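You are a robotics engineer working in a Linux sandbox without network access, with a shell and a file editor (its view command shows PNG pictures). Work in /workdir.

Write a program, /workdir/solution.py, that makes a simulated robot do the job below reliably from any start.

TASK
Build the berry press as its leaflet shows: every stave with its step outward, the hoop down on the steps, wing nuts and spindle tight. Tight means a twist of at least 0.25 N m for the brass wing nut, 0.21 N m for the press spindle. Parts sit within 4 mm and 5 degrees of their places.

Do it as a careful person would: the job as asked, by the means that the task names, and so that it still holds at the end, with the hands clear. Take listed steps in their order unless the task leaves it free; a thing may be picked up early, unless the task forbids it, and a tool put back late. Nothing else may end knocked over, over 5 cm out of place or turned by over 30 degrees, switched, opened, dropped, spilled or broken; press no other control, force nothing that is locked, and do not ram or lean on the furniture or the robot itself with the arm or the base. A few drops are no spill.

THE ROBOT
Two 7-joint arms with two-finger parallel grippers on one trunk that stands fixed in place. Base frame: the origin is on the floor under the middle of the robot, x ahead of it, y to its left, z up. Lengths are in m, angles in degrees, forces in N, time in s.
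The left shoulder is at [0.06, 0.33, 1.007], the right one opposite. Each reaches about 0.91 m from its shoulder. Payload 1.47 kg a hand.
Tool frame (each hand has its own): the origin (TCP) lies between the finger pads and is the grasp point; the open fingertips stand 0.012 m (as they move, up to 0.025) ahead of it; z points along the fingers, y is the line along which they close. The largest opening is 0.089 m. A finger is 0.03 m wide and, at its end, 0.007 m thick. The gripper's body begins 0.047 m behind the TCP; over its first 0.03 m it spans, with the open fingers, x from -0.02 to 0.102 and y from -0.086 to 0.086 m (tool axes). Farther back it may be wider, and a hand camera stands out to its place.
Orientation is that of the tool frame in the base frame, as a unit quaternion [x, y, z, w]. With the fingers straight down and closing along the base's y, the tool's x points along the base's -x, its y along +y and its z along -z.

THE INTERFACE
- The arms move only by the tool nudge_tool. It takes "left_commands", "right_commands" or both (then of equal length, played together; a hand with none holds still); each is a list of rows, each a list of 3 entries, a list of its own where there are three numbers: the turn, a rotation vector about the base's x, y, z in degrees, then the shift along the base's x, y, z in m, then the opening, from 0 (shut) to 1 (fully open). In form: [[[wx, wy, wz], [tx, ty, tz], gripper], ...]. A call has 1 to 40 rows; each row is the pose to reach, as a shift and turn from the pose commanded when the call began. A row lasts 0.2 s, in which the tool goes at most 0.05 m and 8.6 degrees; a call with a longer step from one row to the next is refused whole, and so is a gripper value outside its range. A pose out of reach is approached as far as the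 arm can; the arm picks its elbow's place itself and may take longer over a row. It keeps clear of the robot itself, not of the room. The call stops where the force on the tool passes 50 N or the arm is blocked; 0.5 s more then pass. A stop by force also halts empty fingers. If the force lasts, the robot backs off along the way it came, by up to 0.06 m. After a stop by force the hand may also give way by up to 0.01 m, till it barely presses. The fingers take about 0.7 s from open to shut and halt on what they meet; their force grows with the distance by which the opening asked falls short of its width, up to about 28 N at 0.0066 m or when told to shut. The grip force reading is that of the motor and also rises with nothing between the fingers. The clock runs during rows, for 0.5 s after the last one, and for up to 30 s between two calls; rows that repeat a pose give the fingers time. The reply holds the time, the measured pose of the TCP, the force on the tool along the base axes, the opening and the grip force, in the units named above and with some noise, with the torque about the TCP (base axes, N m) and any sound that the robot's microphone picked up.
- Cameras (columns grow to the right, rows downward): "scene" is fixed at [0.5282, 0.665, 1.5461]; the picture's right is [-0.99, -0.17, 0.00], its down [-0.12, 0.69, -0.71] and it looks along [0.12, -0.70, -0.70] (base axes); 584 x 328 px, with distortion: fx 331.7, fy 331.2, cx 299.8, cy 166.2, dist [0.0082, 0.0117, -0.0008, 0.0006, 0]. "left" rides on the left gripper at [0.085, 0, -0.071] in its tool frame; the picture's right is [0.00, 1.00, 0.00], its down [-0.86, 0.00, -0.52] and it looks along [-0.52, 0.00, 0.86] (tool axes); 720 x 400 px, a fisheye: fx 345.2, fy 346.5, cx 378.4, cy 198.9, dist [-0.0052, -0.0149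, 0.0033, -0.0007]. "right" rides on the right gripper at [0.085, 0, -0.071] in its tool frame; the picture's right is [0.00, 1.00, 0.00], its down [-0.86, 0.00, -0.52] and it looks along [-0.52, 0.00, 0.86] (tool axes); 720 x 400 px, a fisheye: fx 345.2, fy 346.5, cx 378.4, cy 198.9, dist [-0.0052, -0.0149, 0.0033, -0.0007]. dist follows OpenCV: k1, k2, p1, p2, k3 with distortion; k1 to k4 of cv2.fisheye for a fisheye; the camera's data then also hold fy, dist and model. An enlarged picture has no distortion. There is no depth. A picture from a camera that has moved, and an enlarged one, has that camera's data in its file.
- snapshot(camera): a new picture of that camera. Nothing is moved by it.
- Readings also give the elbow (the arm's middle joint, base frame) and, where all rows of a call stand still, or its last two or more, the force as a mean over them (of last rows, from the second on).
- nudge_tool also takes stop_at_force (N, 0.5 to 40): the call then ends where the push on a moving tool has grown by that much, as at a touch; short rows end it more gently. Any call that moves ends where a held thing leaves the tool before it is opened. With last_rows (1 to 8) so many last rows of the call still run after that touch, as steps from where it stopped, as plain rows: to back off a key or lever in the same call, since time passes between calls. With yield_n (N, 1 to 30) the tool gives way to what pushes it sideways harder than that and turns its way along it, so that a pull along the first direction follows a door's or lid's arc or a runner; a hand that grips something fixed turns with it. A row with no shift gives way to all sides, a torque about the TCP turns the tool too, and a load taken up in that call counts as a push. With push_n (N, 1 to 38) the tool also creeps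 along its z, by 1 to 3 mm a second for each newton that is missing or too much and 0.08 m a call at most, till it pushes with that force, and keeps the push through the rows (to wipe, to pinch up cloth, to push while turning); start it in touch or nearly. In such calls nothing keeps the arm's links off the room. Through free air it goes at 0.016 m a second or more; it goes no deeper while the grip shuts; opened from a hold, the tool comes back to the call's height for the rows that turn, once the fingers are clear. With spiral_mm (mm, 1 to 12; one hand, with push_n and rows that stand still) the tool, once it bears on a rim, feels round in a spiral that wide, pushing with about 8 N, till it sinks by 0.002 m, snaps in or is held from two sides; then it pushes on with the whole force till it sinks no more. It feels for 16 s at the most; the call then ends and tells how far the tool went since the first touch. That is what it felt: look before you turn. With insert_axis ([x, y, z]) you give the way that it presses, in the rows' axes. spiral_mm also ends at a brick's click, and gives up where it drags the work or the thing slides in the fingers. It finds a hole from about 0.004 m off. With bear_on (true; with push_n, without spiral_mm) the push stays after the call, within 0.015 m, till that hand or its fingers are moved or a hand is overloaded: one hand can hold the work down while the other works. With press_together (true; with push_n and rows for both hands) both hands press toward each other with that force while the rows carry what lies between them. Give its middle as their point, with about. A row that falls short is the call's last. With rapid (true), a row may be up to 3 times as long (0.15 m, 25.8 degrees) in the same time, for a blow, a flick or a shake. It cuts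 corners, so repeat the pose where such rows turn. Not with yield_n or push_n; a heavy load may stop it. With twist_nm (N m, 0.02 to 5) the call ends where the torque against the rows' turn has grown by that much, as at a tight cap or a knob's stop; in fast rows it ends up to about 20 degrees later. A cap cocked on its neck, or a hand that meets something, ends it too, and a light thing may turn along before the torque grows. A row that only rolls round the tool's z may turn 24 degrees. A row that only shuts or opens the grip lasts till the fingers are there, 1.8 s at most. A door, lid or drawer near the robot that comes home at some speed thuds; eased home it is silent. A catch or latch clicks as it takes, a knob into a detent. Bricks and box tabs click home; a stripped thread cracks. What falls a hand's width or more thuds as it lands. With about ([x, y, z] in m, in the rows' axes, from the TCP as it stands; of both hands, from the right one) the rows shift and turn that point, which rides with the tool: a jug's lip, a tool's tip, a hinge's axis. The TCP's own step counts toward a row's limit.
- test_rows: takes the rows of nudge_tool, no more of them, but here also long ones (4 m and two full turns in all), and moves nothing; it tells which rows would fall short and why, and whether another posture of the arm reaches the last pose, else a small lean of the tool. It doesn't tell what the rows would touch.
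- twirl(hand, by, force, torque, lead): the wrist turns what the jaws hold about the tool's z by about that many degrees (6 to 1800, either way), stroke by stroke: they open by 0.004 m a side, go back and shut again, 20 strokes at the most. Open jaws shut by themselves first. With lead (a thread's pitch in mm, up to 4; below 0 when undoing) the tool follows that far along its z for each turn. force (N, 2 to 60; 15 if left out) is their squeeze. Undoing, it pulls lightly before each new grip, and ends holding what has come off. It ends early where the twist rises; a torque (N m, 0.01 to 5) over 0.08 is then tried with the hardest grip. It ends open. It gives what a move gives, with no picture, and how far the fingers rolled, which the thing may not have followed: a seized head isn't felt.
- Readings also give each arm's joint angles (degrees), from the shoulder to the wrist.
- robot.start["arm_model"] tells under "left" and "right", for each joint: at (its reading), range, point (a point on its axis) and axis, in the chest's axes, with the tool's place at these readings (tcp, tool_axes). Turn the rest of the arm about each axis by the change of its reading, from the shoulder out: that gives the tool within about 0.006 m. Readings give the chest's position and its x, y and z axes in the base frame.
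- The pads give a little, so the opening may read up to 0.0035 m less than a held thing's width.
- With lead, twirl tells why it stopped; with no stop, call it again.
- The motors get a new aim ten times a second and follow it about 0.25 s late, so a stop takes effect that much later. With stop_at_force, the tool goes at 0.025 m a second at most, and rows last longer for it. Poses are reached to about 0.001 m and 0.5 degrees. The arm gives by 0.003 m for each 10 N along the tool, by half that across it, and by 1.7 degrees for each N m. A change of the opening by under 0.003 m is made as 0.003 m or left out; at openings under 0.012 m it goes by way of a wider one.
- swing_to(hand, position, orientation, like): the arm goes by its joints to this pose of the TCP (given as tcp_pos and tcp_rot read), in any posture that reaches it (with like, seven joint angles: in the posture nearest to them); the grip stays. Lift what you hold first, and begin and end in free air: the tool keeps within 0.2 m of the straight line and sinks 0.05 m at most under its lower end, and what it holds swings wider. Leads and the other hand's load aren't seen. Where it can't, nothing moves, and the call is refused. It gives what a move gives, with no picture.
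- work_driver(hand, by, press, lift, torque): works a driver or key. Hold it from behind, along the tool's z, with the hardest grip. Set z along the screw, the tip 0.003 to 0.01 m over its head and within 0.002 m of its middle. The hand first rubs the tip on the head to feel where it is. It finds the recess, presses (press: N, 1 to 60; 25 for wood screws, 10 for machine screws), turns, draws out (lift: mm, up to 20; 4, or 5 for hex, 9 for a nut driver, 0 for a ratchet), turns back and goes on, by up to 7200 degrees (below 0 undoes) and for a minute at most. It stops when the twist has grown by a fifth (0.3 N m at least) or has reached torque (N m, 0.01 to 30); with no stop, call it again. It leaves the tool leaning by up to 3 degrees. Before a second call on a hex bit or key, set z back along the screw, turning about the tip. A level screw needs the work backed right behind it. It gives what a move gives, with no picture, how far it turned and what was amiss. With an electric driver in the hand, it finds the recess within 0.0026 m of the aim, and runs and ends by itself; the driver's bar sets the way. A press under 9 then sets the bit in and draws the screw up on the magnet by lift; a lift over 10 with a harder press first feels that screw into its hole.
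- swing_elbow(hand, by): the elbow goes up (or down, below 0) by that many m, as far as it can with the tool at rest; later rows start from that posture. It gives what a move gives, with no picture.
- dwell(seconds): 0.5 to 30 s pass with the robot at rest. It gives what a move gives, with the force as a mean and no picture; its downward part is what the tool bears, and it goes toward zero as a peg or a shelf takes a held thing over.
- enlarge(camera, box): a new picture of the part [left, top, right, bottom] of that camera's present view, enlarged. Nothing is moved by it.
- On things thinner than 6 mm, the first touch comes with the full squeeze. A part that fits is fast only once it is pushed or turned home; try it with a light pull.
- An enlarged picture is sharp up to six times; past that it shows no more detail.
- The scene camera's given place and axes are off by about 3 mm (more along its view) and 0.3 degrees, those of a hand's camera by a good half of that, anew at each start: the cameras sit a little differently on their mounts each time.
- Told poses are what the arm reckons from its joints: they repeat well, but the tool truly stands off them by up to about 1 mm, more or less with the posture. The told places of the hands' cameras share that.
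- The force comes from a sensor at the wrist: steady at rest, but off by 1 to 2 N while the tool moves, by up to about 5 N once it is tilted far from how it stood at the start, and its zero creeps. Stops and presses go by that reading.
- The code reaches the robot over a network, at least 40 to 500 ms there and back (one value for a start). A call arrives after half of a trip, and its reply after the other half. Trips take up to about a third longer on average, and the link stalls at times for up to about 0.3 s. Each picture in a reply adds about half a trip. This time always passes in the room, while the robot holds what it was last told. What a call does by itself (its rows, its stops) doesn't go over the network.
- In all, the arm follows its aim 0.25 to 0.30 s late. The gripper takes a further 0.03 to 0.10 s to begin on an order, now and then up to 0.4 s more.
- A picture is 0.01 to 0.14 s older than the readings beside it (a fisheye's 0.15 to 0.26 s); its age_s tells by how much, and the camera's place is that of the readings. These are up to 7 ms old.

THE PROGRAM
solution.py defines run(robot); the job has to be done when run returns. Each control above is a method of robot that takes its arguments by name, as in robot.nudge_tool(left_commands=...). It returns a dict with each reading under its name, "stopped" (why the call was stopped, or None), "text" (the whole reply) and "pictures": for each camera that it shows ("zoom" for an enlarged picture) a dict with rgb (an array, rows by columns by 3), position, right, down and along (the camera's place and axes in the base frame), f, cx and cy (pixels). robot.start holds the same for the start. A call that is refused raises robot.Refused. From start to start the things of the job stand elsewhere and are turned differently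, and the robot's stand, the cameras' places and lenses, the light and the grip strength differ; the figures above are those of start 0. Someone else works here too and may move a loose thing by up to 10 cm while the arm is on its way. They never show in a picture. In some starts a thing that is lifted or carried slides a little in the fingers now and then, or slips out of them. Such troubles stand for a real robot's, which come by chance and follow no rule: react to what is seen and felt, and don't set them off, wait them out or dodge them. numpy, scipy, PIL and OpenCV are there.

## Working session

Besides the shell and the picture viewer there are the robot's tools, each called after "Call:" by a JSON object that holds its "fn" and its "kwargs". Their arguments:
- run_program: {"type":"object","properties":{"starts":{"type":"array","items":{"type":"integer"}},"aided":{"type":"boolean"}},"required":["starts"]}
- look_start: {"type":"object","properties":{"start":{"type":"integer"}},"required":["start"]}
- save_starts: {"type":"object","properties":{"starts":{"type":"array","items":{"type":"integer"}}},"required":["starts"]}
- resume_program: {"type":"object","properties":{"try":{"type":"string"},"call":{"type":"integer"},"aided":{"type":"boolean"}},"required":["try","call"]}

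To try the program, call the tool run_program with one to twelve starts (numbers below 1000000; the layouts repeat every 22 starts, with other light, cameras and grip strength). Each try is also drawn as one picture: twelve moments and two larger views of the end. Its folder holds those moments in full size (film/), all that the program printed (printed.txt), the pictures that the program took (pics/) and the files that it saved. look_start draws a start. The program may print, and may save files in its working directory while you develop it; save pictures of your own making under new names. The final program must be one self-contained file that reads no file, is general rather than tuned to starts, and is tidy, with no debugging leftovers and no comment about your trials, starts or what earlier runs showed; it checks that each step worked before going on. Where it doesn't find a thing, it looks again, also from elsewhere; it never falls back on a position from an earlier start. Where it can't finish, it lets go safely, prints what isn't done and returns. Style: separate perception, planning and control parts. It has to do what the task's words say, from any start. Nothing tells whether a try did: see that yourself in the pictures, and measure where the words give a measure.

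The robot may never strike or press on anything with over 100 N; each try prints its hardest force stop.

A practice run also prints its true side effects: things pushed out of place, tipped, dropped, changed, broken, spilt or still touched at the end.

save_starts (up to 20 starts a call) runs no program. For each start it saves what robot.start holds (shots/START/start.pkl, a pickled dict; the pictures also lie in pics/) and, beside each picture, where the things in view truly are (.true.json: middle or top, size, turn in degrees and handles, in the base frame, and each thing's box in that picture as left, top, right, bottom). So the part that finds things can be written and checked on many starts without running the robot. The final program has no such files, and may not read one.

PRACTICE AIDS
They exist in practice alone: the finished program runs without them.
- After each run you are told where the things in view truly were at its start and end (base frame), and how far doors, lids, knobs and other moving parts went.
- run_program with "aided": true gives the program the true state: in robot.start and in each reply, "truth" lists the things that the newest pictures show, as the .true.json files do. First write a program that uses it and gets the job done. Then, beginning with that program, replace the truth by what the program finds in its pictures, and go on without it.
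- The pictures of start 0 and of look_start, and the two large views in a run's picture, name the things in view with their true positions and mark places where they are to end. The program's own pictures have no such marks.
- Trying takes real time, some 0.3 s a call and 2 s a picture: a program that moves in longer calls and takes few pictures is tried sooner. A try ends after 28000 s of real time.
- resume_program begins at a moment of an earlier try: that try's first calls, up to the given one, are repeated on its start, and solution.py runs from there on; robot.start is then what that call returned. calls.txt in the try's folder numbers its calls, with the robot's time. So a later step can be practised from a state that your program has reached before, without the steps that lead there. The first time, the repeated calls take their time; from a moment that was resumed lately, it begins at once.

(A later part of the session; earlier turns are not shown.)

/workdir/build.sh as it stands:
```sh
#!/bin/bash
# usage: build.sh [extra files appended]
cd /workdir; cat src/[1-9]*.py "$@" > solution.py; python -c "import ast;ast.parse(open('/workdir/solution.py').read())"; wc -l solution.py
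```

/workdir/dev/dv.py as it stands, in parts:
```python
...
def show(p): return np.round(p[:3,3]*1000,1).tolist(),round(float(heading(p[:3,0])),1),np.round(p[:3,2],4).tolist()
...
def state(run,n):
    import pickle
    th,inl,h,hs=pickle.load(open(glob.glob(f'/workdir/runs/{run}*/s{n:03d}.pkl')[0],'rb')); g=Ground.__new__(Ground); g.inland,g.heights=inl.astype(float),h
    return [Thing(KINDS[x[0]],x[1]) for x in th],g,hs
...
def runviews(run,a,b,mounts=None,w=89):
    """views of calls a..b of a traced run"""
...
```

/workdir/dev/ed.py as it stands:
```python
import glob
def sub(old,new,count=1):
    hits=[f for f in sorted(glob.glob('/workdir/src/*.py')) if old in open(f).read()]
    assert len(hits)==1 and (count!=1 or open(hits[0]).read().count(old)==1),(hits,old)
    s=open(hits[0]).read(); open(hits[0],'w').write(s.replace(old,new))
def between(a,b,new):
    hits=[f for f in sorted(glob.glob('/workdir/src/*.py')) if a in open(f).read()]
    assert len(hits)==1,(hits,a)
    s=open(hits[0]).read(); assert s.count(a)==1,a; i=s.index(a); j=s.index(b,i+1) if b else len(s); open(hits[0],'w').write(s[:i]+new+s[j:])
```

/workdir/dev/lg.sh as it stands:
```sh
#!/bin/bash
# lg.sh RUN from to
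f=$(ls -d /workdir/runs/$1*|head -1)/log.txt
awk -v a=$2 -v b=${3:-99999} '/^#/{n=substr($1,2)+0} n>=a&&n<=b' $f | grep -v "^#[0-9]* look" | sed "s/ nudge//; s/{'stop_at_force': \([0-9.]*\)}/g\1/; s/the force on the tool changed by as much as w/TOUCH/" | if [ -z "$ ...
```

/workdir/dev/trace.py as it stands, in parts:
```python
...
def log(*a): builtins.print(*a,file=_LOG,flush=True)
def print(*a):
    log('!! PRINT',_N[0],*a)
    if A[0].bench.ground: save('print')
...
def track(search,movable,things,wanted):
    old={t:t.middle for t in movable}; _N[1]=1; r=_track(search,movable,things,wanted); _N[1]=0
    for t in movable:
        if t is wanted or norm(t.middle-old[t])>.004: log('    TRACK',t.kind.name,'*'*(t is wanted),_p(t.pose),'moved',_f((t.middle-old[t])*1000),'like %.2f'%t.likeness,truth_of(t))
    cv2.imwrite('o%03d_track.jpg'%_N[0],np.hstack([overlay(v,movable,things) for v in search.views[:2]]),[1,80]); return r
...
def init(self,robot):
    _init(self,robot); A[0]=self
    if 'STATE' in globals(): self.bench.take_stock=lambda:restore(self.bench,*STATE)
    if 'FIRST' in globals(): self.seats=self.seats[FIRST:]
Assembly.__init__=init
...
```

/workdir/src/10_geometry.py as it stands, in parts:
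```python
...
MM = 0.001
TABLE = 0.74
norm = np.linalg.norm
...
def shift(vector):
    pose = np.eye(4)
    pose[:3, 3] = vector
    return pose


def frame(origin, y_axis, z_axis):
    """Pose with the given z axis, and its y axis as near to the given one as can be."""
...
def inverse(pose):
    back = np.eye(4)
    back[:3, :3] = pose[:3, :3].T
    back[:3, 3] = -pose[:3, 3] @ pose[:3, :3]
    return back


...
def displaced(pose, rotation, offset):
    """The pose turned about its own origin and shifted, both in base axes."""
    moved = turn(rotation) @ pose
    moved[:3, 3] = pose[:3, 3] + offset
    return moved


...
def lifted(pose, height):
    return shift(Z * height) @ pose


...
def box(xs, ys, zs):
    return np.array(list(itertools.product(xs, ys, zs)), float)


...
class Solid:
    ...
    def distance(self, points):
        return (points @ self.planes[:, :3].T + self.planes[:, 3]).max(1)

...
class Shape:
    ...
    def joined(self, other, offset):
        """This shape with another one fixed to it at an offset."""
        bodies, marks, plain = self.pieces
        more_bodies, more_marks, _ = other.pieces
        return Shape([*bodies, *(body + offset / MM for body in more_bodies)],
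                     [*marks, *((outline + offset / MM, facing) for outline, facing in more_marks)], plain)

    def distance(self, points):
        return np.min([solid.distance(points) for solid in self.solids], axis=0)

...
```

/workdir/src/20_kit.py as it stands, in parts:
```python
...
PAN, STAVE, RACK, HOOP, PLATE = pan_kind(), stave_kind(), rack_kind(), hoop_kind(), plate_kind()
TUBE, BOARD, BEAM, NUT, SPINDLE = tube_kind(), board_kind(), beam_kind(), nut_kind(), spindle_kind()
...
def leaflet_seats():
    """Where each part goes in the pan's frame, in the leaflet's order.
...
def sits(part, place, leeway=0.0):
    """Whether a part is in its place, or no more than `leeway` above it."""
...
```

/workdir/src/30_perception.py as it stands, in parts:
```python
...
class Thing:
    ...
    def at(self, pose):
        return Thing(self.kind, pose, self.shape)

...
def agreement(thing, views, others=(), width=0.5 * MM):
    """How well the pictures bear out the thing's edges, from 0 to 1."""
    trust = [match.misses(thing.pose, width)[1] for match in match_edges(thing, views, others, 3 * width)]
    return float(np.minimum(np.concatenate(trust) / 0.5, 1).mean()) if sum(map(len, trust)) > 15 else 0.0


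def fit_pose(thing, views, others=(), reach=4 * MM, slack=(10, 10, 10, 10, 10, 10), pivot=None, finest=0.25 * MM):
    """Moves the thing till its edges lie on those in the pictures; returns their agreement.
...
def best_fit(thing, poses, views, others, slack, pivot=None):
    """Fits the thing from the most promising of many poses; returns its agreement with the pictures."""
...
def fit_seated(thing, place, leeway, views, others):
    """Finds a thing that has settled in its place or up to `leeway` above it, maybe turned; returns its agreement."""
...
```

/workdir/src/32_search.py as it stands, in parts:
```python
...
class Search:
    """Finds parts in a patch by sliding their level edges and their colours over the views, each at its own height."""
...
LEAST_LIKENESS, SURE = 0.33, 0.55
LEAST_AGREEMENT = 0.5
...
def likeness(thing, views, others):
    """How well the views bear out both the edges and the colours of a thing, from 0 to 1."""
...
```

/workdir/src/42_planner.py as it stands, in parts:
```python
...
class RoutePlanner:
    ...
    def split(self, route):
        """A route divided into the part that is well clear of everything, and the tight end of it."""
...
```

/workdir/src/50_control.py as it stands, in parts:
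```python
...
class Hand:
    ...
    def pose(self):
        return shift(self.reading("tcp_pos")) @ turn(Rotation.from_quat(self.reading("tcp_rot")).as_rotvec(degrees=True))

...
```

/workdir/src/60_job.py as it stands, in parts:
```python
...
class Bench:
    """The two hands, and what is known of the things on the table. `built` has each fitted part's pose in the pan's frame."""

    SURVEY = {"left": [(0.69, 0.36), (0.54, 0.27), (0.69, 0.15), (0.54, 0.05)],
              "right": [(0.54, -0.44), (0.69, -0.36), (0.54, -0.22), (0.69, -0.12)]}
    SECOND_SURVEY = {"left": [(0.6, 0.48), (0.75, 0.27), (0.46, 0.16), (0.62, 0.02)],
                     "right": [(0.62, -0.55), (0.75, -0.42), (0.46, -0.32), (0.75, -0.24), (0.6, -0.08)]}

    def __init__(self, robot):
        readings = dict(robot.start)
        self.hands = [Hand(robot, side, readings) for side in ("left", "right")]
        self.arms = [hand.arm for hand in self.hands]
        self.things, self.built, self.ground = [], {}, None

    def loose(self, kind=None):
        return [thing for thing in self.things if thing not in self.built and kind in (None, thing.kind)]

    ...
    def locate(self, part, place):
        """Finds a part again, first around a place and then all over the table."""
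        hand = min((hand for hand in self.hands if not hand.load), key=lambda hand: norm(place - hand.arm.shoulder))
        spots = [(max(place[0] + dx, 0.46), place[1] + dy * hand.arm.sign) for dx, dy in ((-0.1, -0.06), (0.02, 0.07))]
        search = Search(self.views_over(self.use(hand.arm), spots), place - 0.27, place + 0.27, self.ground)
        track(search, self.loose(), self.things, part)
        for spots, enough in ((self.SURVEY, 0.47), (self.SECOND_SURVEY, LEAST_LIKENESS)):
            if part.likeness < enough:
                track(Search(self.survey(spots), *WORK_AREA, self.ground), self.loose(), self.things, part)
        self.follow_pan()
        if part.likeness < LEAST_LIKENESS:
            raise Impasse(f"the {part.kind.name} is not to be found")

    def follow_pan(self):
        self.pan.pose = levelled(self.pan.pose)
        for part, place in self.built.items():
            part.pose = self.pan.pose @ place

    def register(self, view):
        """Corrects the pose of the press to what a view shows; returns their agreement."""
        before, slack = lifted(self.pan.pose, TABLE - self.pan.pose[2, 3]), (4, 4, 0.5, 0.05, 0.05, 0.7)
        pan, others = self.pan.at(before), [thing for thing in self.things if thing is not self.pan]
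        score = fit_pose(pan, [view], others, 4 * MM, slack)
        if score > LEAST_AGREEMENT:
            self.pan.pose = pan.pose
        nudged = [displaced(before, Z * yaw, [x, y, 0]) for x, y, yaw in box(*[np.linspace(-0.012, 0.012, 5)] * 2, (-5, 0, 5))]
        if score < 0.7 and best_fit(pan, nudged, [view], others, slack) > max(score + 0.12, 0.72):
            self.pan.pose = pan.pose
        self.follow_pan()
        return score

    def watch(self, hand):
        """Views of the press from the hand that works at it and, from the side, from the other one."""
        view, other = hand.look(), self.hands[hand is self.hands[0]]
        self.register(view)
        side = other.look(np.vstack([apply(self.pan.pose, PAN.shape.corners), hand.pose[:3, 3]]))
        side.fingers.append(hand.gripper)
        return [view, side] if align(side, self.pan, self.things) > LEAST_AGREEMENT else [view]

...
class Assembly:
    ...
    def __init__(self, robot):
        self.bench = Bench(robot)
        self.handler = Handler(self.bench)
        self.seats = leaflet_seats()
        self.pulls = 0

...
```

```bash
cd /workdir && python - <<'E'
import glob,re
for d in sorted(glob.glob('runs/02[357]_*')):
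    L=open(d+'/log.txt').read().split('\n')
    for i,l in enumerate(L):
        if l.startswith('    held spindle') and 'align' in L[i-1]:
            reg=[x for x in L[i-4:i] if 'register' in x][0]
            mv=[x for x in L[i-7:i] if 'nudge' in x][-1]
            nxt=[x for x in L[i+1:i+6] if 'nudge' in x]
            print(d[5:],re.search(r' t([\d.]+)\)',mv)[1],'reg',re.search(r'moved (.*) rot.*score ([\d.]+)',reg).groups(),re.search(r'TRUTH d (\S+ \S+)',reg)[1] if 'TRUTH' in reg else '', 'al',re.search(r'moved (.*) rot',L[i-1])[1],'held',re.search(r'moved (.*) rot.*score (.*)',l).groups(),'SPIRAL' if any('spiral' in x for x in nxt) else '')
E
```

```text
023_start103 60.1 reg ('-0.1 0.0 -0.0', '0.94') -0.2 -0.9 al -0.5 1.2 -1.2 held ('-0.8 2.1 -0.4', '0.83 0.97 0.72 ') 
023_start103 56.4 reg ('0.2 0.2 -0.1', '0.94') -0.0 -0.6 al -0.8 0.9 -1.1 held ('0.1 0.3 -0.6', '0.84 0.93 0.77 ') 
023_start70 65.8 reg ('-0.1 0.2 -0.2', '0.78') 0.5 0.3 al -1.2 -0.5 -0.9 held ('-0.4 -0.2 -0.2', '0.86 0.91 0.81 ') 
023_start71 73.0 reg ('2.1 -0.8 0.7', '0.70') 1.5 -0.7 al -1.6 -0.8 1.5 held ('2.9 -1.2 0.1', '0.88 0.88 0.88 ') 
023_start72 65.3 reg ('2.0 -1.5 0.6', '0.89') 2.8 -0.8 al -3.6 0.7 -1.0 held ('-0.7 1.7 0.2', '0.91 0.81 0.95 ') 
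023_start72 72.7 reg ('0.4 -0.4 0.0', '0.88') 3.2 -1.2 al -4.0 0.9 -1.0 held ('0.4 -0.3 -0.4', '0.89 0.77 0.95 ') 
023_start73 66.4 reg ('5.3 -2.6 -0.1', '0.62') 4.8 -2.7 al -2.8 2.1 0.1 held ('4.5 -2.2 -0.0', '0.82 0.75 0.87 ') 
023_start73 64.8 reg ('-0.9 -0.1 -0.1', '0.82') 3.9 -2.8 al -1.9 2.1 0.2 held ('-1.3 0.5 -0.0', '0.82 0.74 0.85 ') 
023_start74 82.1 reg ('0.0 0.0 0.0', '0.39') 1.3 3.8 al -1.1 -3.4 0.0 held ('-2.7 -1.6 -0.2', '0.75 0.67 0.81 ') 
023_start74 89.7 reg ('0.0 0.0 0.0', '0.41') 1.3 3.8 al -1.2 -3.4 0.1 held ('-0.7 0.0 -0.3', '0.75 0.65 0.82 ') SPIRAL
023_start76 75.0 reg ('0.9 1.3 -0.1', '0.55') 0.3 0.7 al 0.4 -1.9 0.5 held ('1.3 -0.7 -1.4', '0.73 0.65 0.77 ') 
023_start88 52.9 reg ('-0.6 0.8 0.0', '0.87') -1.1 -0.1 al -0.3 -1.8 1.5 held ('0.5 -0.5 -0.4', '0.81 0.92 0.67 ') 
023_start97 75.0 reg ('1.6 0.2 0.0', '0.68') 2.1 -1.0 al -3.3 -0.3 -0.1 held ('2.4 -1.2 -0.2', '0.75 0.70 0.77 ') 
025_start101 45.0 reg ('-1.3 1.2 -0.9', '0.86') 0.4 0.8 al -1.3 -2.0 0.4 held ('-0.9 0.3 -0.6', '0.84 0.80 0.86 ') 
025_start78 60.0 reg ('0.1 -0.6 0.2', '0.80') -0.9 0.5 al 0.9 -1.0 1.0 held ('1.1 -1.3 0.7', '0.90 0.93 0.86 ') 
025_start80 59.9 reg ('-0.4 -0.4 -0.2', '0.77') 0.2 0.2 al 1.2 -0.5 -0.2 held ('0.2 -0.0 -0.1', '0.88 0.93 0.80 ') 
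025_start83 59.7 reg ('0.8 0.0 -0.8', '0.90') 0.0 0.1 al 2.3 -0.9 0.2 held ('-0.1 0.3 -0.5', '0.86 0.94 0.78 ') 
025_start84 74.9 reg ('0.4 1.1 -0.3', '0.50') 2.1 -0.6 al -3.2 -0.5 -0.2 held ('-2.9 2.8 -1.5', '0.84 0.67 0.92 ') 
025_start84 82.2 reg ('0.1 0.9 -0.5', '0.53') 2.1 0.3 al -3.4 -1.6 0.3 held ('-0.1 0.3 -0.7', '0.80 0.65 0.88 ') SPIRAL
025_start85 75.0 reg ('-0.6 0.3 0.0', '0.78') 0.9 -0.2 al 1.8 -0.5 0.7 held ('0.4 0.3 0.1', '0.83 0.95 0.73 ') 
025_start87 75.1 reg ('1.1 -1.3 -0.5', '0.82') 2.7 -3.0 al -2.8 1.4 -0.7 held ('0.4 -0.8 -0.1', '0.78 0.94 0.64 ') 
027_start104 75.1 reg ('0.0 0.0 0.0', '0.47') 1.1 -1.0 al 0.1 1.9 -1.3 held ('-0.7 2.4 -1.1', '0.91 0.92 0.91 ') 
027_start108 67.5 reg ('1.9 -1.9 0.5', '0.85') -0.1 -1.6 al -1.0 0.9 0.0 held ('0.3 -0.5 0.6', '0.78 0.78 0.78 ') 
027_start125 59.9 reg ('0.7 -0.1 0.5', '0.74') -0.0 -0.0 al -1.0 -1.3 0.3 held ('1.8 -1.8 1.1', '0.88 0.94 0.77 ') 
027_start125 56.5 reg ('-0.0 -0.1 -0.3', '0.71') -0.0 -0.1 al -1.0 -1.4 0.6 held ('0.1 -0.2 -0.2', '0.86 0.93 0.75 ') 
027_start132 49.2 reg ('-0.9 -0.6 0.5', '0.86') -1.1 -0.0 al 0.5 -1.7 0.7 held ('0.6 -1.7 0.0', '0.84 0.96 0.79 ') 
027_start132 54.3 reg ('0.2 -0.3 -0.0', '0.86') -1.0 -0.3 al 0.3 -1.4 0.7 held ('-0.2 0.1 -0.2', '0.82 0.94 0.78 ') 
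027_start154 51.3 reg ('0.6 0.1 -0.6', '0.88') 0.6 -1.3 al 1.0 -0.3 0.3 held ('0.6 -0.6 -0.5', '0.79 0.86 0.71 ') 
027_start89 83.5 reg ('2.8 2.5 0.1', '0.81') 2.4 3.1 al -2.1 -2.9 0.3 held ('1.4 1.3 0.2', '0.61 0.85 0.49 ') SPIRAL
027_start90 84.7 reg ('2.2 1.1 0.2', '0.83') 2.5 1.6 al -1.4 -1.8 -0.1 held ('1.8 2.9 0.6', '0.66 0.64 0.67 ') 
027_start90 83.8 reg ('-0.7 0.1 0.1', '0.84') 1.8 1.7 al -0.8 -1.9 -0.2 held ('-0.6 0.4 0.0', '0.81 0.64 0.88 ') 
027_start91 74.9 reg ('-0.1 0.7 0.8', '0.89') -0.5 0.3 al 0.3 -0.7 -0.7 held ('0.8 -0.1 -1.2', '0.82 0.78 0.85 ') 
027_start99 75.1 reg ('1.5 -0.6 0.9', '0.70') 2.0 -0.7 al -3.7 -0.1 0.1 held ('1.9 -1.0 0.1', '0.84 0.84 0.85 ') 
```

```bash
cd /workdir && python - <<'E'
exec(open('dev/ed.py').read())
between("    def register(self, view):","    def watch(self, hand):",'''    def register(self, view):
        """Corrects the pose of the press to what a view shows; returns their agreement. A level view tells no distance."""
        before, level = lifted(self.pan.pose, TABLE - self.pan.pose[2, 3]), view.pose[2, 2] > -0.3
        slack = (2, 0.03, 0.5, 0.05, 0.05, 0.05) if level else (4, 4, 0.5, 0.05, 0.05, 0.7)
        pan, others = self.pan.at(before), [thing for thing in self.things if thing is not self.pan]
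        score = fit_pose(pan, [view], others, 4 * MM, slack, frame(pan.middle, pan.middle - view.eye, Z))
        if score > LEAST_AGREEMENT:
            self.pan.pose = pan.pose
        nudged = [displaced(before, Z * yaw, [x, y, 0]) for x, y, yaw in box(*[np.linspace(-0.012, 0.012, 5)] * 2, (-5, 0, 5))]
        if score < 0.7 and not level and best_fit(pan, nudged, [view], others, slack) > max(score + 0.12, 0.72):
            self.pan.pose = pan.pose
        self.follow_pan()
        return score

''')
sub('''        track(search, self.loose(), self.things, part)
        for spots, enough''','''        if part.kind is self.seats[0].kind and norm((place - self.pan.middle)[:2]) < 0.14:
            self.seek_in_seat(part, self.seats[0], search.views)
        track(search, self.loose(), self.things, part)
        for spots, enough''')
sub('''    def follow_pan(self):''','''    def seek_in_seat(self, part, seat, views):
        """Takes a part that was lost over the press to have dropped into its seat, if the views show it there."""
        self.register(views[0])
        dropped, others = part.at(self.pan.pose @ seat.pose), [thing for thing in self.things if thing is not part]
        fit_seated(dropped, dropped.pose, seat.entry, views, others)
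        if likeness(dropped, views, others) > LEAST_LIKENESS + 0.1:
            part.pose = dropped.pose

    def follow_pan(self):''')
sub('''    """The two hands, and what is known of the things on the table. `built` has each fitted part's pose in the pan's frame."""
''','''    """The two hands, and what is known of the things on the table.

    `built` has each fitted part's pose in the pan's frame; `seats` are those that are still to be filled.
    """
''')
sub("self.things, self.built, self.ground = [], {}, None","self.things, self.built, self.seats, self.ground = [], {}, leaflet_seats(), None")
sub("        self.seats = leaflet_seats()\n","        self.seats = self.bench.seats\n")
E
sed -i "s/if 'FIRST' in globals(): self.seats=self.seats\[FIRST:\]/if 'FIRST' in globals(): del self.seats[:FIRST]/" dev/trace.py; tail -22 dev/dv.py; grep -n "def frame" -A8 src/10_geometry.py
```

```text
    for l in open(d+'/log.txt'):
        m=re.match(r'#(\d+) look (.)',l)
        if m: L.append((int(m[1]),{'l':'left','r':'right'}[m[2]],W[m[2]]))
        m=re.match(r'#\d+ t\d+ \S+ (.) .* w(\S+) j7',l)
        if m: W[m[1]]=int(np.clip(round(float(m[2])),1,89))
    if mounts is None:
        ss=sorted(glob.glob(d+'/s*.pkl'))
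        if ss: mounts=dict(zip(('left','right'),[h[0] for h in pickle.load(open(ss[0],'rb'))[3]]))
        else: mounts={h:finger_mount([f for f,l in zip(fs[:8],L) if l[1]==h],h)[0] for h in('left','right')}
    return [hview(f,h,mounts[h],w) for f,(n,h,w) in zip(fs,L) if a<=n<=b]
def W_(L):
    import pickle
    th,inl,h=pickle.load(open(f'/workdir/tmp/W_{L:02d}.pkl','rb')); g=Ground.__new__(Ground); g.inland,g.heights=inl,h
    return [Thing(KINDS[n],p) for n,p in th],g
def topmap(things,g,s=.45,label='',lo=(.44,-.62),hi=(1.0,.46),pts=()):
    R=Relief(g,things); H=R.levels[1]; a=R.PATCH.cells(np.array([*lo,0])); b=R.PATCH.cells(np.array([*hi,0]))
    im=cv2.applyColorMap(np.clip(np.sqrt(np.maximum(H-TABLE,0)/.2)*255,0,255).astype(np.uint8),cv2.COLORMAP_TURBO)
    off=cv2.resize((g.inland==0).astype(np.uint8),R.PATCH.size[::-1],interpolation=cv2.INTER_NEAREST)>0; im[off&(H<TABLE+.004)]=0
    for arm in ARMS: c=R.PATCH.low; cv2.circle(im,(int((arm.shoulder[1]-c[1])*1000),int((arm.shoulder[0]-c[0])*1000)),660,(200,200,200),1)
    for P in pts: im[R.PATCH.cells(P)]=255
    im=im[a[0]:b[0],a[1]:b[1]][::-1,::-1]; im=cv2.resize(im,None,fx=s,fy=s,interpolation=cv2.INTER_AREA if s<1 else cv2.INTER_NEAREST); cv2.putText(im,label,(4,16),0,.6,(255,255,255),2); return im
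RUNS={int(d.split('start')[1])%22:d.split('/')[-1] for d in sorted(glob.glob('/workdir/runs/019*')+glob.glob('/workdir/runs/02[01]*'))}
44:def frame(origin, y_axis, z_axis):
45-    """Pose with the given z axis, and its y axis as near to the given one as can be."""
46-    z_axis = unit(np.asarray(z_axis, float))
47-    x_axis = unit(np.cross(y_axis, z_axis))
48-    pose = shift(origin)
49-    pose[:3, :3] = np.column_stack([x_axis, np.cross(z_axis, x_axis), z_axis])
50-    return pose
51-
52-
```

```bash
cd /workdir && export OMP_NUM_THREADS=1 && grep -n "^def state" -A8 dev/dv.py; cat > tmp/t1.py <<'E'
exec(open('dev/dv.py').read())
for f in sorted(glob.glob('/workdir/src/[5-6]*.py')): exec(compile(open(f).read(),f,'exec'))
run='027_start89'
th,g,hs=state(run,509)
b=Bench.__new__(Bench); b.things=th; b.ground=g; b.seats=leaflet_seats()[-1:]
import pickle
raw=pickle.load(open(f'runs/{run}/s509.pkl','rb'))[0]
b.built={t:inverse(th[0].pose)@t.pose for t,x in zip(th,raw) if x[2]}
th[0].shape=PAN.shape.joined(BEAM.shape,Z*.129)
sp=b.loose(SPINDLE)[0]; print(show(sp.pose)); sp.pose=shift([.2,-.3,-.15])@sp.pose
vs=runviews(run,510,514); t=time.time()
print(show(b.pan.pose))
b.seek_in_seat(sp,b.seats[0],vs); print(show(b.pan.pose),show(sp.pose),likeness(sp,vs,th),time.time()-t)
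track(Search(vs,sp.middle-.27,sp.middle+.27,g),b.loose(),th,sp); print(show(sp.pose),sp.likeness,sits(sp,b.pan.pose@b.seats[0].pose,.051))
# level register
th2,_,_=state(run,495); b.pan.pose=th2[0].pose; b.follow_pan(); sp.pose=lifted(sp.pose,.08)
v=runviews(run,505,505)[0]; print(v.pose[2,2],show(b.pan.pose)); print(b.register(v),show(b.pan.pose))
E
python tmp/t1.py
```

```text
88:def state(run,n):
89-    import pickle
90-    th,inl,h,hs=pickle.load(open(glob.glob(f'/workdir/runs/{run}*/s{n:03d}.pkl')[0],'rb')); g=Ground.__new__(Ground); g.inland,g.heights=inl.astype(float),h
91-    return [Thing(KINDS[x[0]],x[1]) for x in th],g,hs
92-def tp(p): return np.round(p[:3,3]*1000).tolist(),round(float(heading(p[:3,0]))),round(float(angle_between(p[:3,2],-Z)))
93-def runviews(run,a,b,mounts=None,w=89):
94-    """views of calls a..b of a traced run"""
95-    import re,pickle
96-    d=glob.glob(f'/workdir/runs/{run}*')[0]; fs=sorted(glob.glob(d+'/kept/*zoom.png')); L=[]; W={'l':89,'r':89}
([595.2, -48.2, 935.5], -12.8, [-0.0072, -0.0217, 0.9997])
([606.3, -40.5, 740.6], -55.7, [0.0, 0.0, 1.0])
([603.1, -42.7, 739.6], -55.5, [0.0, 0.0, 1.0]) ([602.9, -42.4, 908.7], 30.8, [-0.0029, -0.0002, 1.0]) 0.8810720968775985 2.414383888244629
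([602.8, -42.3, 908.8], 31.4, [-0.0035, -0.0006, 1.0]) 0.8980145434974274 True
0.41744487235922567 ([603.5, -42.9, 740.6], -55.5, [0.0, 0.0, 1.0])
0.7806208472256574 ([603.9, -43.0, 740.9], -55.5, [0.0, 0.0, 1.0])
```

```bash
cd /workdir && dev/lg.sh 027_start132 266 290; echo; dev/lg.sh 027_start132 408 448; echo; dev/lg.sh 027_start99 20 36
```

```text
#266 t566 l 13 g10 (526.2 -48.5 955.5 y-86.5 t1.2) F -0.5 -0.6 0.0 w18.0 j7 -40  
    register pan (600.8 -43.8 739.0 y-56.6 t0.0) moved 0.1 0.3 -0.2 rot 0.0 0.0 0.1 score 0.87  TRUTH d -1.1 1.0 -0.5 dyaw 0.4 tilt 0
    align pan moved 1.9 -0.5 -0.5 rot -0.03 0.01 -0.09 score 0.80
    seated hoop (600.8 -43.8 836.7 y-176.2 t0.6) moved 0.0 0.5 -24.1 rot 0.5 0.1 0.3 score 0.81 0.82 0.79 TRUTH d -2.2 1.1 -2.3 dyaw 0.0 tilt 0
== SAVE 268 install hoop real 774 cpu 61
#269 t574 l 22  (500.0 419.8 1060.6 y13.0 t38.5) F 0.2 0.0 -0.6 w18.0 j7 -35  
#270 t579 r 20  (740.2 -239.6 861.1 y-21.0 t0.4) F -0.1 0.0 -0.2 w59.9 j7 24  
    refit plate (739.1 -238.3 739.7 y8.9 t0.0) moved -0.8 1.4 -0.2 rot -0.0 -0.0 -0.1 score 0.89  TRUTH d 0.1 -0.3 -0.5 dyaw -0.0 tilt 0
#272 t580 r 2  (739.4 -237.9 861.7 y-21.0 t0.4) F -0.1 0.1 -0.1 w38.0 j7 24  
#273 t584 r 14 g7 (739.6 -238.5 802.0 y-21.1 t0.4) F 0.2 -0.1 0.0 w38.0 j7 23  
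#274 t585 r 2  (739.6 -238.3 801.9 y-21.1 t0.4) F 0.2 0.1 -0.2 w0.0 j7 23  
#275 t586 r 2  (739.6 -238.4 801.9 y-21.1 t0.4) F 0.1 -0.1 -0.1 w4.0 j7 23  
#276 t588 r 2  (739.6 -238.4 801.9 y-21.1 t0.4) F 0.2 -0.2 -0.3 w38.0 j7 23  
#277 t591 r 13 g10 (739.4 -238.2 861.6 y-21.1 t0.3) F 0.3 -0.1 -0.5 w38.0 j7 24  
!! PRINT 277 Setback: the fingers did not get round the plate.
#278 t595 r 17  (608.7 -177.7 1054.2 y0.1 t34.1) F -1.4 0.2 -0.4 w88.7 j7 32  
#280 t598 r 10  (723.0 -307.8 1055.2 y0.2 t31.0) F -1.2 -0.1 -0.3 w88.7 j7 -2  
    TRACK plate * (810.0 -237.6 739.8 y2.6 t0.0) moved 70.1 2.1 -0.1 like 0.76 TRUTH d 1.0 -0.6 -0.3 dyaw -0.0 tilt 0
#282 t609 r 15  (805.1 -238.1 865.0 y2.5 t15.1) F -0.6 -0.1 -0.1 w59.6 j7 -1  
    refit plate (809.4 -236.9 740.0 y2.6 t0.0) moved -0.6 0.7 0.2 rot -0.0 0.0 -0.0 score 0.95  TRUTH d 0.4 0.1 -0.1 dyaw 0.0 tilt 0
#284 t610 r 2  (804.3 -236.8 865.6 y2.5 t15.1) F -0.8 -0.2 -0.3 w38.0 j7 -1  
#285 t614 r 14 g7 (804.4 -237.3 805.4 y2.5 t15.1) F -0.7 0.1 -0.1 w37.6 j7 -1  
#286 t615 r 2  (804.4 -237.3 805.5 y2.5 t15.1) F -0.6 0.4 -0.1 w23.2 j7 -1  
#287 t617 r 6  (803.9 -237.2 844.8 y2.5 t15.1) F -0.2 0.0 -3.0 w23.2 j7 -1  
#288 t622 r 18  (596.4 -41.8 951.3 y-26.7 t15.2) F -0.9 -0.2 -2.6 w23.2 j7 60  
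    register pan (601.4 -45.3 739.8 y-56.5 t0.0) moved 0.6 -1.5 0.7 rot 0.0 0.0 0.0 score 0.79  TRUTH d -0.5 -0.6 0.3 dyaw 0.5 tilt 0
    align pan moved 0.0 -1.6 0.7 rot -0.04 0.06 -0.01 score 0.84
    held plate (601.0 -44.0 886.7 y153.3 t0.5) moved -0.3 0.0 0.9 rot -0.1 -0.2 -0.0 score 0.82 0.88 0.77 TRUTH d -0.3 -0.0 0.6 dyaw -0.0 tilt 0

    register pan (601.5 -45.0 740.4 y-56.7 t0.0) moved -0.2 -0.7 -0.8 rot 0.0 0.0 0.1 score 0.93  TRUTH d -0.4 -0.2 0.9 dyaw 0.3 tilt 0
    align pan moved -0.3 -0.9 0.9 rot -0.07 0.03 -0.10 score 0.80
    seated wing nut (540.4 48.9 891.3 y44.5 t0.0) moved 0.2 0.4 -7.1 rot 0.1 0.1 161.8 score 0.88 0.95 0.81 
== SAVE 409 tighten wing nut 1 real 1289 cpu 90
#410 t897 r 28  (577.6 -431.4 827.3 y-109.3 t37.5) F 0.2 1.1 -0.9 w59.9 j7 48  
    refit wing nut (584.6 -409.3 749.9 y-18.9 t90.0) moved -0.6 -0.2 0.0 rot 0.0 -0.0 0.4 score 0.97  
#412 t898 r 2  (577.2 -430.9 827.8 y-108.8 t37.5) F 0.1 1.0 -1.1 w56.9 j7 48  
#413 t902 r 14 g7 (577.3 -431.3 767.8 y-108.9 t37.5) F -0.1 1.0 -0.6 w56.9 j7 42  
#414 t904 r 2  (577.7 -431.2 769.1 y-108.6 t37.8) F 0.2 1.1 2.9 w18.4 j7 42  
#415 t905 r 2  (577.9 -431.3 768.9 y-108.9 t37.9) F 1.2 0.8 2.8 w23.6 j7 42  
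#416 t906 r 2  (577.0 -431.2 767.0 y-108.9 t37.4) F 0.0 1.1 -1.0 w57.6 j7 42  
#417 t910 r 13 g10 (577.0 -431.1 827.4 y-108.9 t37.4) F -0.1 1.2 -0.8 w57.6 j7 48  
!! PRINT 417 Setback: the fingers did not get round the wing nut.
#418 t918 r 39  (474.4 -364.0 1049.8 y-9.5 t41.7) F -1.5 0.0 -0.9 w88.7 j7 2  
#419 t920 r 5  (468.5 -360.1 1050.2 y0.1 t43.5) F -1.7 0.1 -0.8 w88.7 j7 -0  
#421 t923 r 10  (574.9 -490.2 1052.9 y0.0 t36.4) F -1.0 0.2 -0.3 w88.7 j7 -26  
    TRACK wing nut * (575.9 -393.7 749.9 y-51.2 t90.0) moved -14.5 19.1 0.0 like 0.84 
#423 t932 r 17  (559.2 -406.5 827.3 y38.6 t14.9) F -0.2 0.4 -0.3 w59.6 j7 -79  
    refit wing nut (575.9 -392.5 749.9 y-52.0 t90.0) moved -0.2 1.2 0.0 rot -0.0 0.0 -0.8 score 0.96  
#425 t933 r 2  (559.3 -405.7 827.1 y38.2 t15.2) F -0.3 0.4 -0.4 w59.6 j7 -78  
#426 t937 r 14 g7 (560.0 -405.8 767.7 y38.2 t15.2) F -0.2 0.6 -0.5 w59.6 j7 -88  
#427 t939 r 2  (561.3 -405.3 772.1 y38.0 t14.9) F -2.2 0.4 6.6 w18.4 j7 -87 e 1.8 0.0 4.4 
#428 t940 r 2  (561.1 -405.0 772.1 y38.0 t15.0) F -0.5 0.5 -0.6 w23.6 j7 -87  
#429 t942 r 2  (561.1 -405.0 772.1 y38.0 t14.9) F -0.3 0.6 -0.6 w58.3 j7 -87  
#430 t945 r 13 g10 (559.6 -404.9 827.3 y38.0 t15.0) F -0.1 0.4 -0.7 w58.3 j7 -78 e -1.7 0.3 -4.8 SHORT J 20 16 -32 127 37 34 -78 
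!! PRINT 430 Setback: the fingers did not get round the wing nut.
#431 t949 r 17  (455.7 -340.3 1050.5 y-0.1 t44.5) F -1.3 0.1 -0.4 w88.4 j7 6  
#433 t952 r 10  (562.6 -469.6 1051.9 y-0.0 t37.2) F -1.6 0.2 -0.4 w88.4 j7 -19  
    TRACK wing nut * (583.7 -413.7 738.8 y113.2 t0.0) moved 16.7 -12.8 0.4 like 0.82 
#435 t965 r 22  (584.3 -417.3 828.6 y-79.0 t14.9) F 0.1 -0.2 0.0 w60.5 j7 84  
    refit wing nut (583.0 -413.6 740.0 y113.1 t0.0) moved -0.7 0.1 1.2 rot -0.0 0.0 -0.1 score 0.97  
#437 t966 r 2  (583.2 -416.7 829.9 y-79.0 t14.8) F 0.1 -0.2 -0.4 w34.4 j7 85  
#438 t970 r 14 g7 (583.8 -417.0 770.3 y-79.0 t14.8) F 0.3 -0.2 -0.2 w34.4 j7 86  
#439 t971 r 2  (583.8 -416.9 770.4 y-79.0 t14.8) F 0.4 0.2 0.0 w19.6 j7 86  
#440 t973 r 6  (583.4 -417.2 810.4 y-79.0 t14.8) F 0.1 -0.1 -0.6 w19.6 j7 85  
#441 t978 r 22  (666.5 -137.5 966.8 y11.4 t14.9) F -0.5 0.4 -1.0 w19.6 j7 9  
    register pan (601.8 -45.8 739.7 y-57.1 t0.0) moved 0.2 -0.7 -0.8 rot 0.0 0.0 -0.3 score 0.87  TRUTH d -0.2 -1.0 0.2 dyaw -0.1 tilt 0
    align pan moved -0.6 -0.8 1.2 rot -0.04 0.03 0.19 score 0.80
    held wing nut (663.6 -138.6 936.3 y23.4 t1.8) moved 0.2 -0.6 -0.1 rot 1.1 -1.7 0.1 score 0.89 0.96 0.72 
#444 t981 r 2  (666.3 -138.5 967.1 y10.8 t13.2) F -0.2 0.5 -0.8 w19.6 j7 10  
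#445 t984 r 12 g5 (666.5 -137.5 930.0 y11.1 t13.3) F 2.0 2.1 0.0 w18.7 j7 10  TOUCH
#446 t985 r 2  (666.3 -138.4 930.0 y11.1 t13.3) F -0.5 0.3 -0.3 w34.0 j7 10  
#447 t988 r 13 g10 (668.0 -137.0 989.8 y11.1 t13.2) F 0.0 0.5 -0.5 w34.0 j7 10  
    register pan (602.1 -45.2 740.4 y-57.1 t0.0) moved 0.3 0.6 0.7 rot 0.0 0.0 0.0 score 0.91  TRUTH d 0.2 -0.4 0.9 dyaw -0.1 tilt 0

#20 t32 r 9  (499.4 -420.3 1060.2 y-13.0 t38.4) F -0.4 1.7 0.6 w88.7 j7 -40  
== SAVE 20 survey real 188 cpu 49
FOUND [('pan', '(760.3 100.3 739.7 y-91.1 t0.1)', 0.78), ('hoop', '(781.3 353.5 742.0 y-11.0 t0.0)', 0.74), ('plate', '(729.5 -159.0 739.1 y-4.5 t0.0)', 0.68), ('bea
#21 t68 l 25  (566.6 84.9 827.6 y-85.1 t0.2) F 0.0 0.1 0.1 w60.0 j7 -54  
    refit beam (567.2 85.6 740.0 y94.9 t0.1) moved 0.4 0.7 0.5 rot 0.1 0.0 0.0 score 0.95  TRUTH d -0.8 0.6 -0.0 dyaw -0.1 tilt 0
#23 t70 l 2  (567.6 85.5 829.1 y-85.1 t0.2) F 0.1 0.1 0.0 w46.1 j7 -55  
#24 t73 l 14 g7 (567.9 85.6 785.2 y-85.1 t0.1) F -0.2 0.5 1.1 w46.1 j7 -54  TOUCH
#25 t74 l 2  (568.0 85.5 785.3 y-85.1 t0.2) F 0.1 0.4 0.5 w46.1 j7 -54  
#26 t76 l 2  (568.0 85.5 785.3 y-85.1 t0.2) F 0.1 0.4 0.6 w46.1 j7 -54  
#27 t79 l 13 g10 (567.5 84.9 845.2 y-85.1 t0.1) F 0.0 0.0 0.0 w46.1 j7 -55  
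!! PRINT 27 Setback: the fingers did not get round the beam.
#28 t85 l 23  (455.9 25.4 1049.2 y0.1 t44.2) F 0.4 -0.1 0.6 w88.7 j7 72  
#30 t88 l 10  (562.0 156.0 1052.2 y-0.1 t37.2) F 0.5 -0.2 0.2 w88.7 j7 39  
    TRACK beam * (545.5 141.1 740.5 y95.3 t0.0) moved -21.3 56.2 1.1 like 0.89 TRUTH d -0.5 -0.9 0.5 dyaw 0.3 tilt 0
#32 t98 l 23  (545.5 140.8 829.1 y-84.8 t0.2) F 0.1 0.1 0.1 w59.7 j7 -62  
    refit beam (546.3 141.4 740.2 y95.3 t0.0) moved 0.8 0.3 -0.3 rot 0.0 -0.0 0.0 score 0.96  TRUTH d 0.3 -0.6 0.2 dyaw 0.3 tilt 0
#34 t100 l 2  (546.5 141.4 829.5 y-84.8 t0.2) F 0.1 0.0 0.2 w45.6 j7 -62  
#35 t103 l 14 g7 (546.2 141.5 768.2 y-84.8 t0.2) F 0.0 0.1 0.2 w45.6 j7 -63  
#36 t105 l 2  (546.1 141.5 768.4 y-84.8 t0.2) F -0.5 -0.3 0.2 w32.0 j7 -63  
```

```bash
cd /workdir && ./build.sh dev/trace.py && rm -rf tmp/src_028 && cp -r src tmp/src_028 && df -h /workdir | tail -1 && du -sh runs
```

```text
2289 solution.py
/dev/vda        252G  4.7G   77G   6% /
3.1G	runs
```

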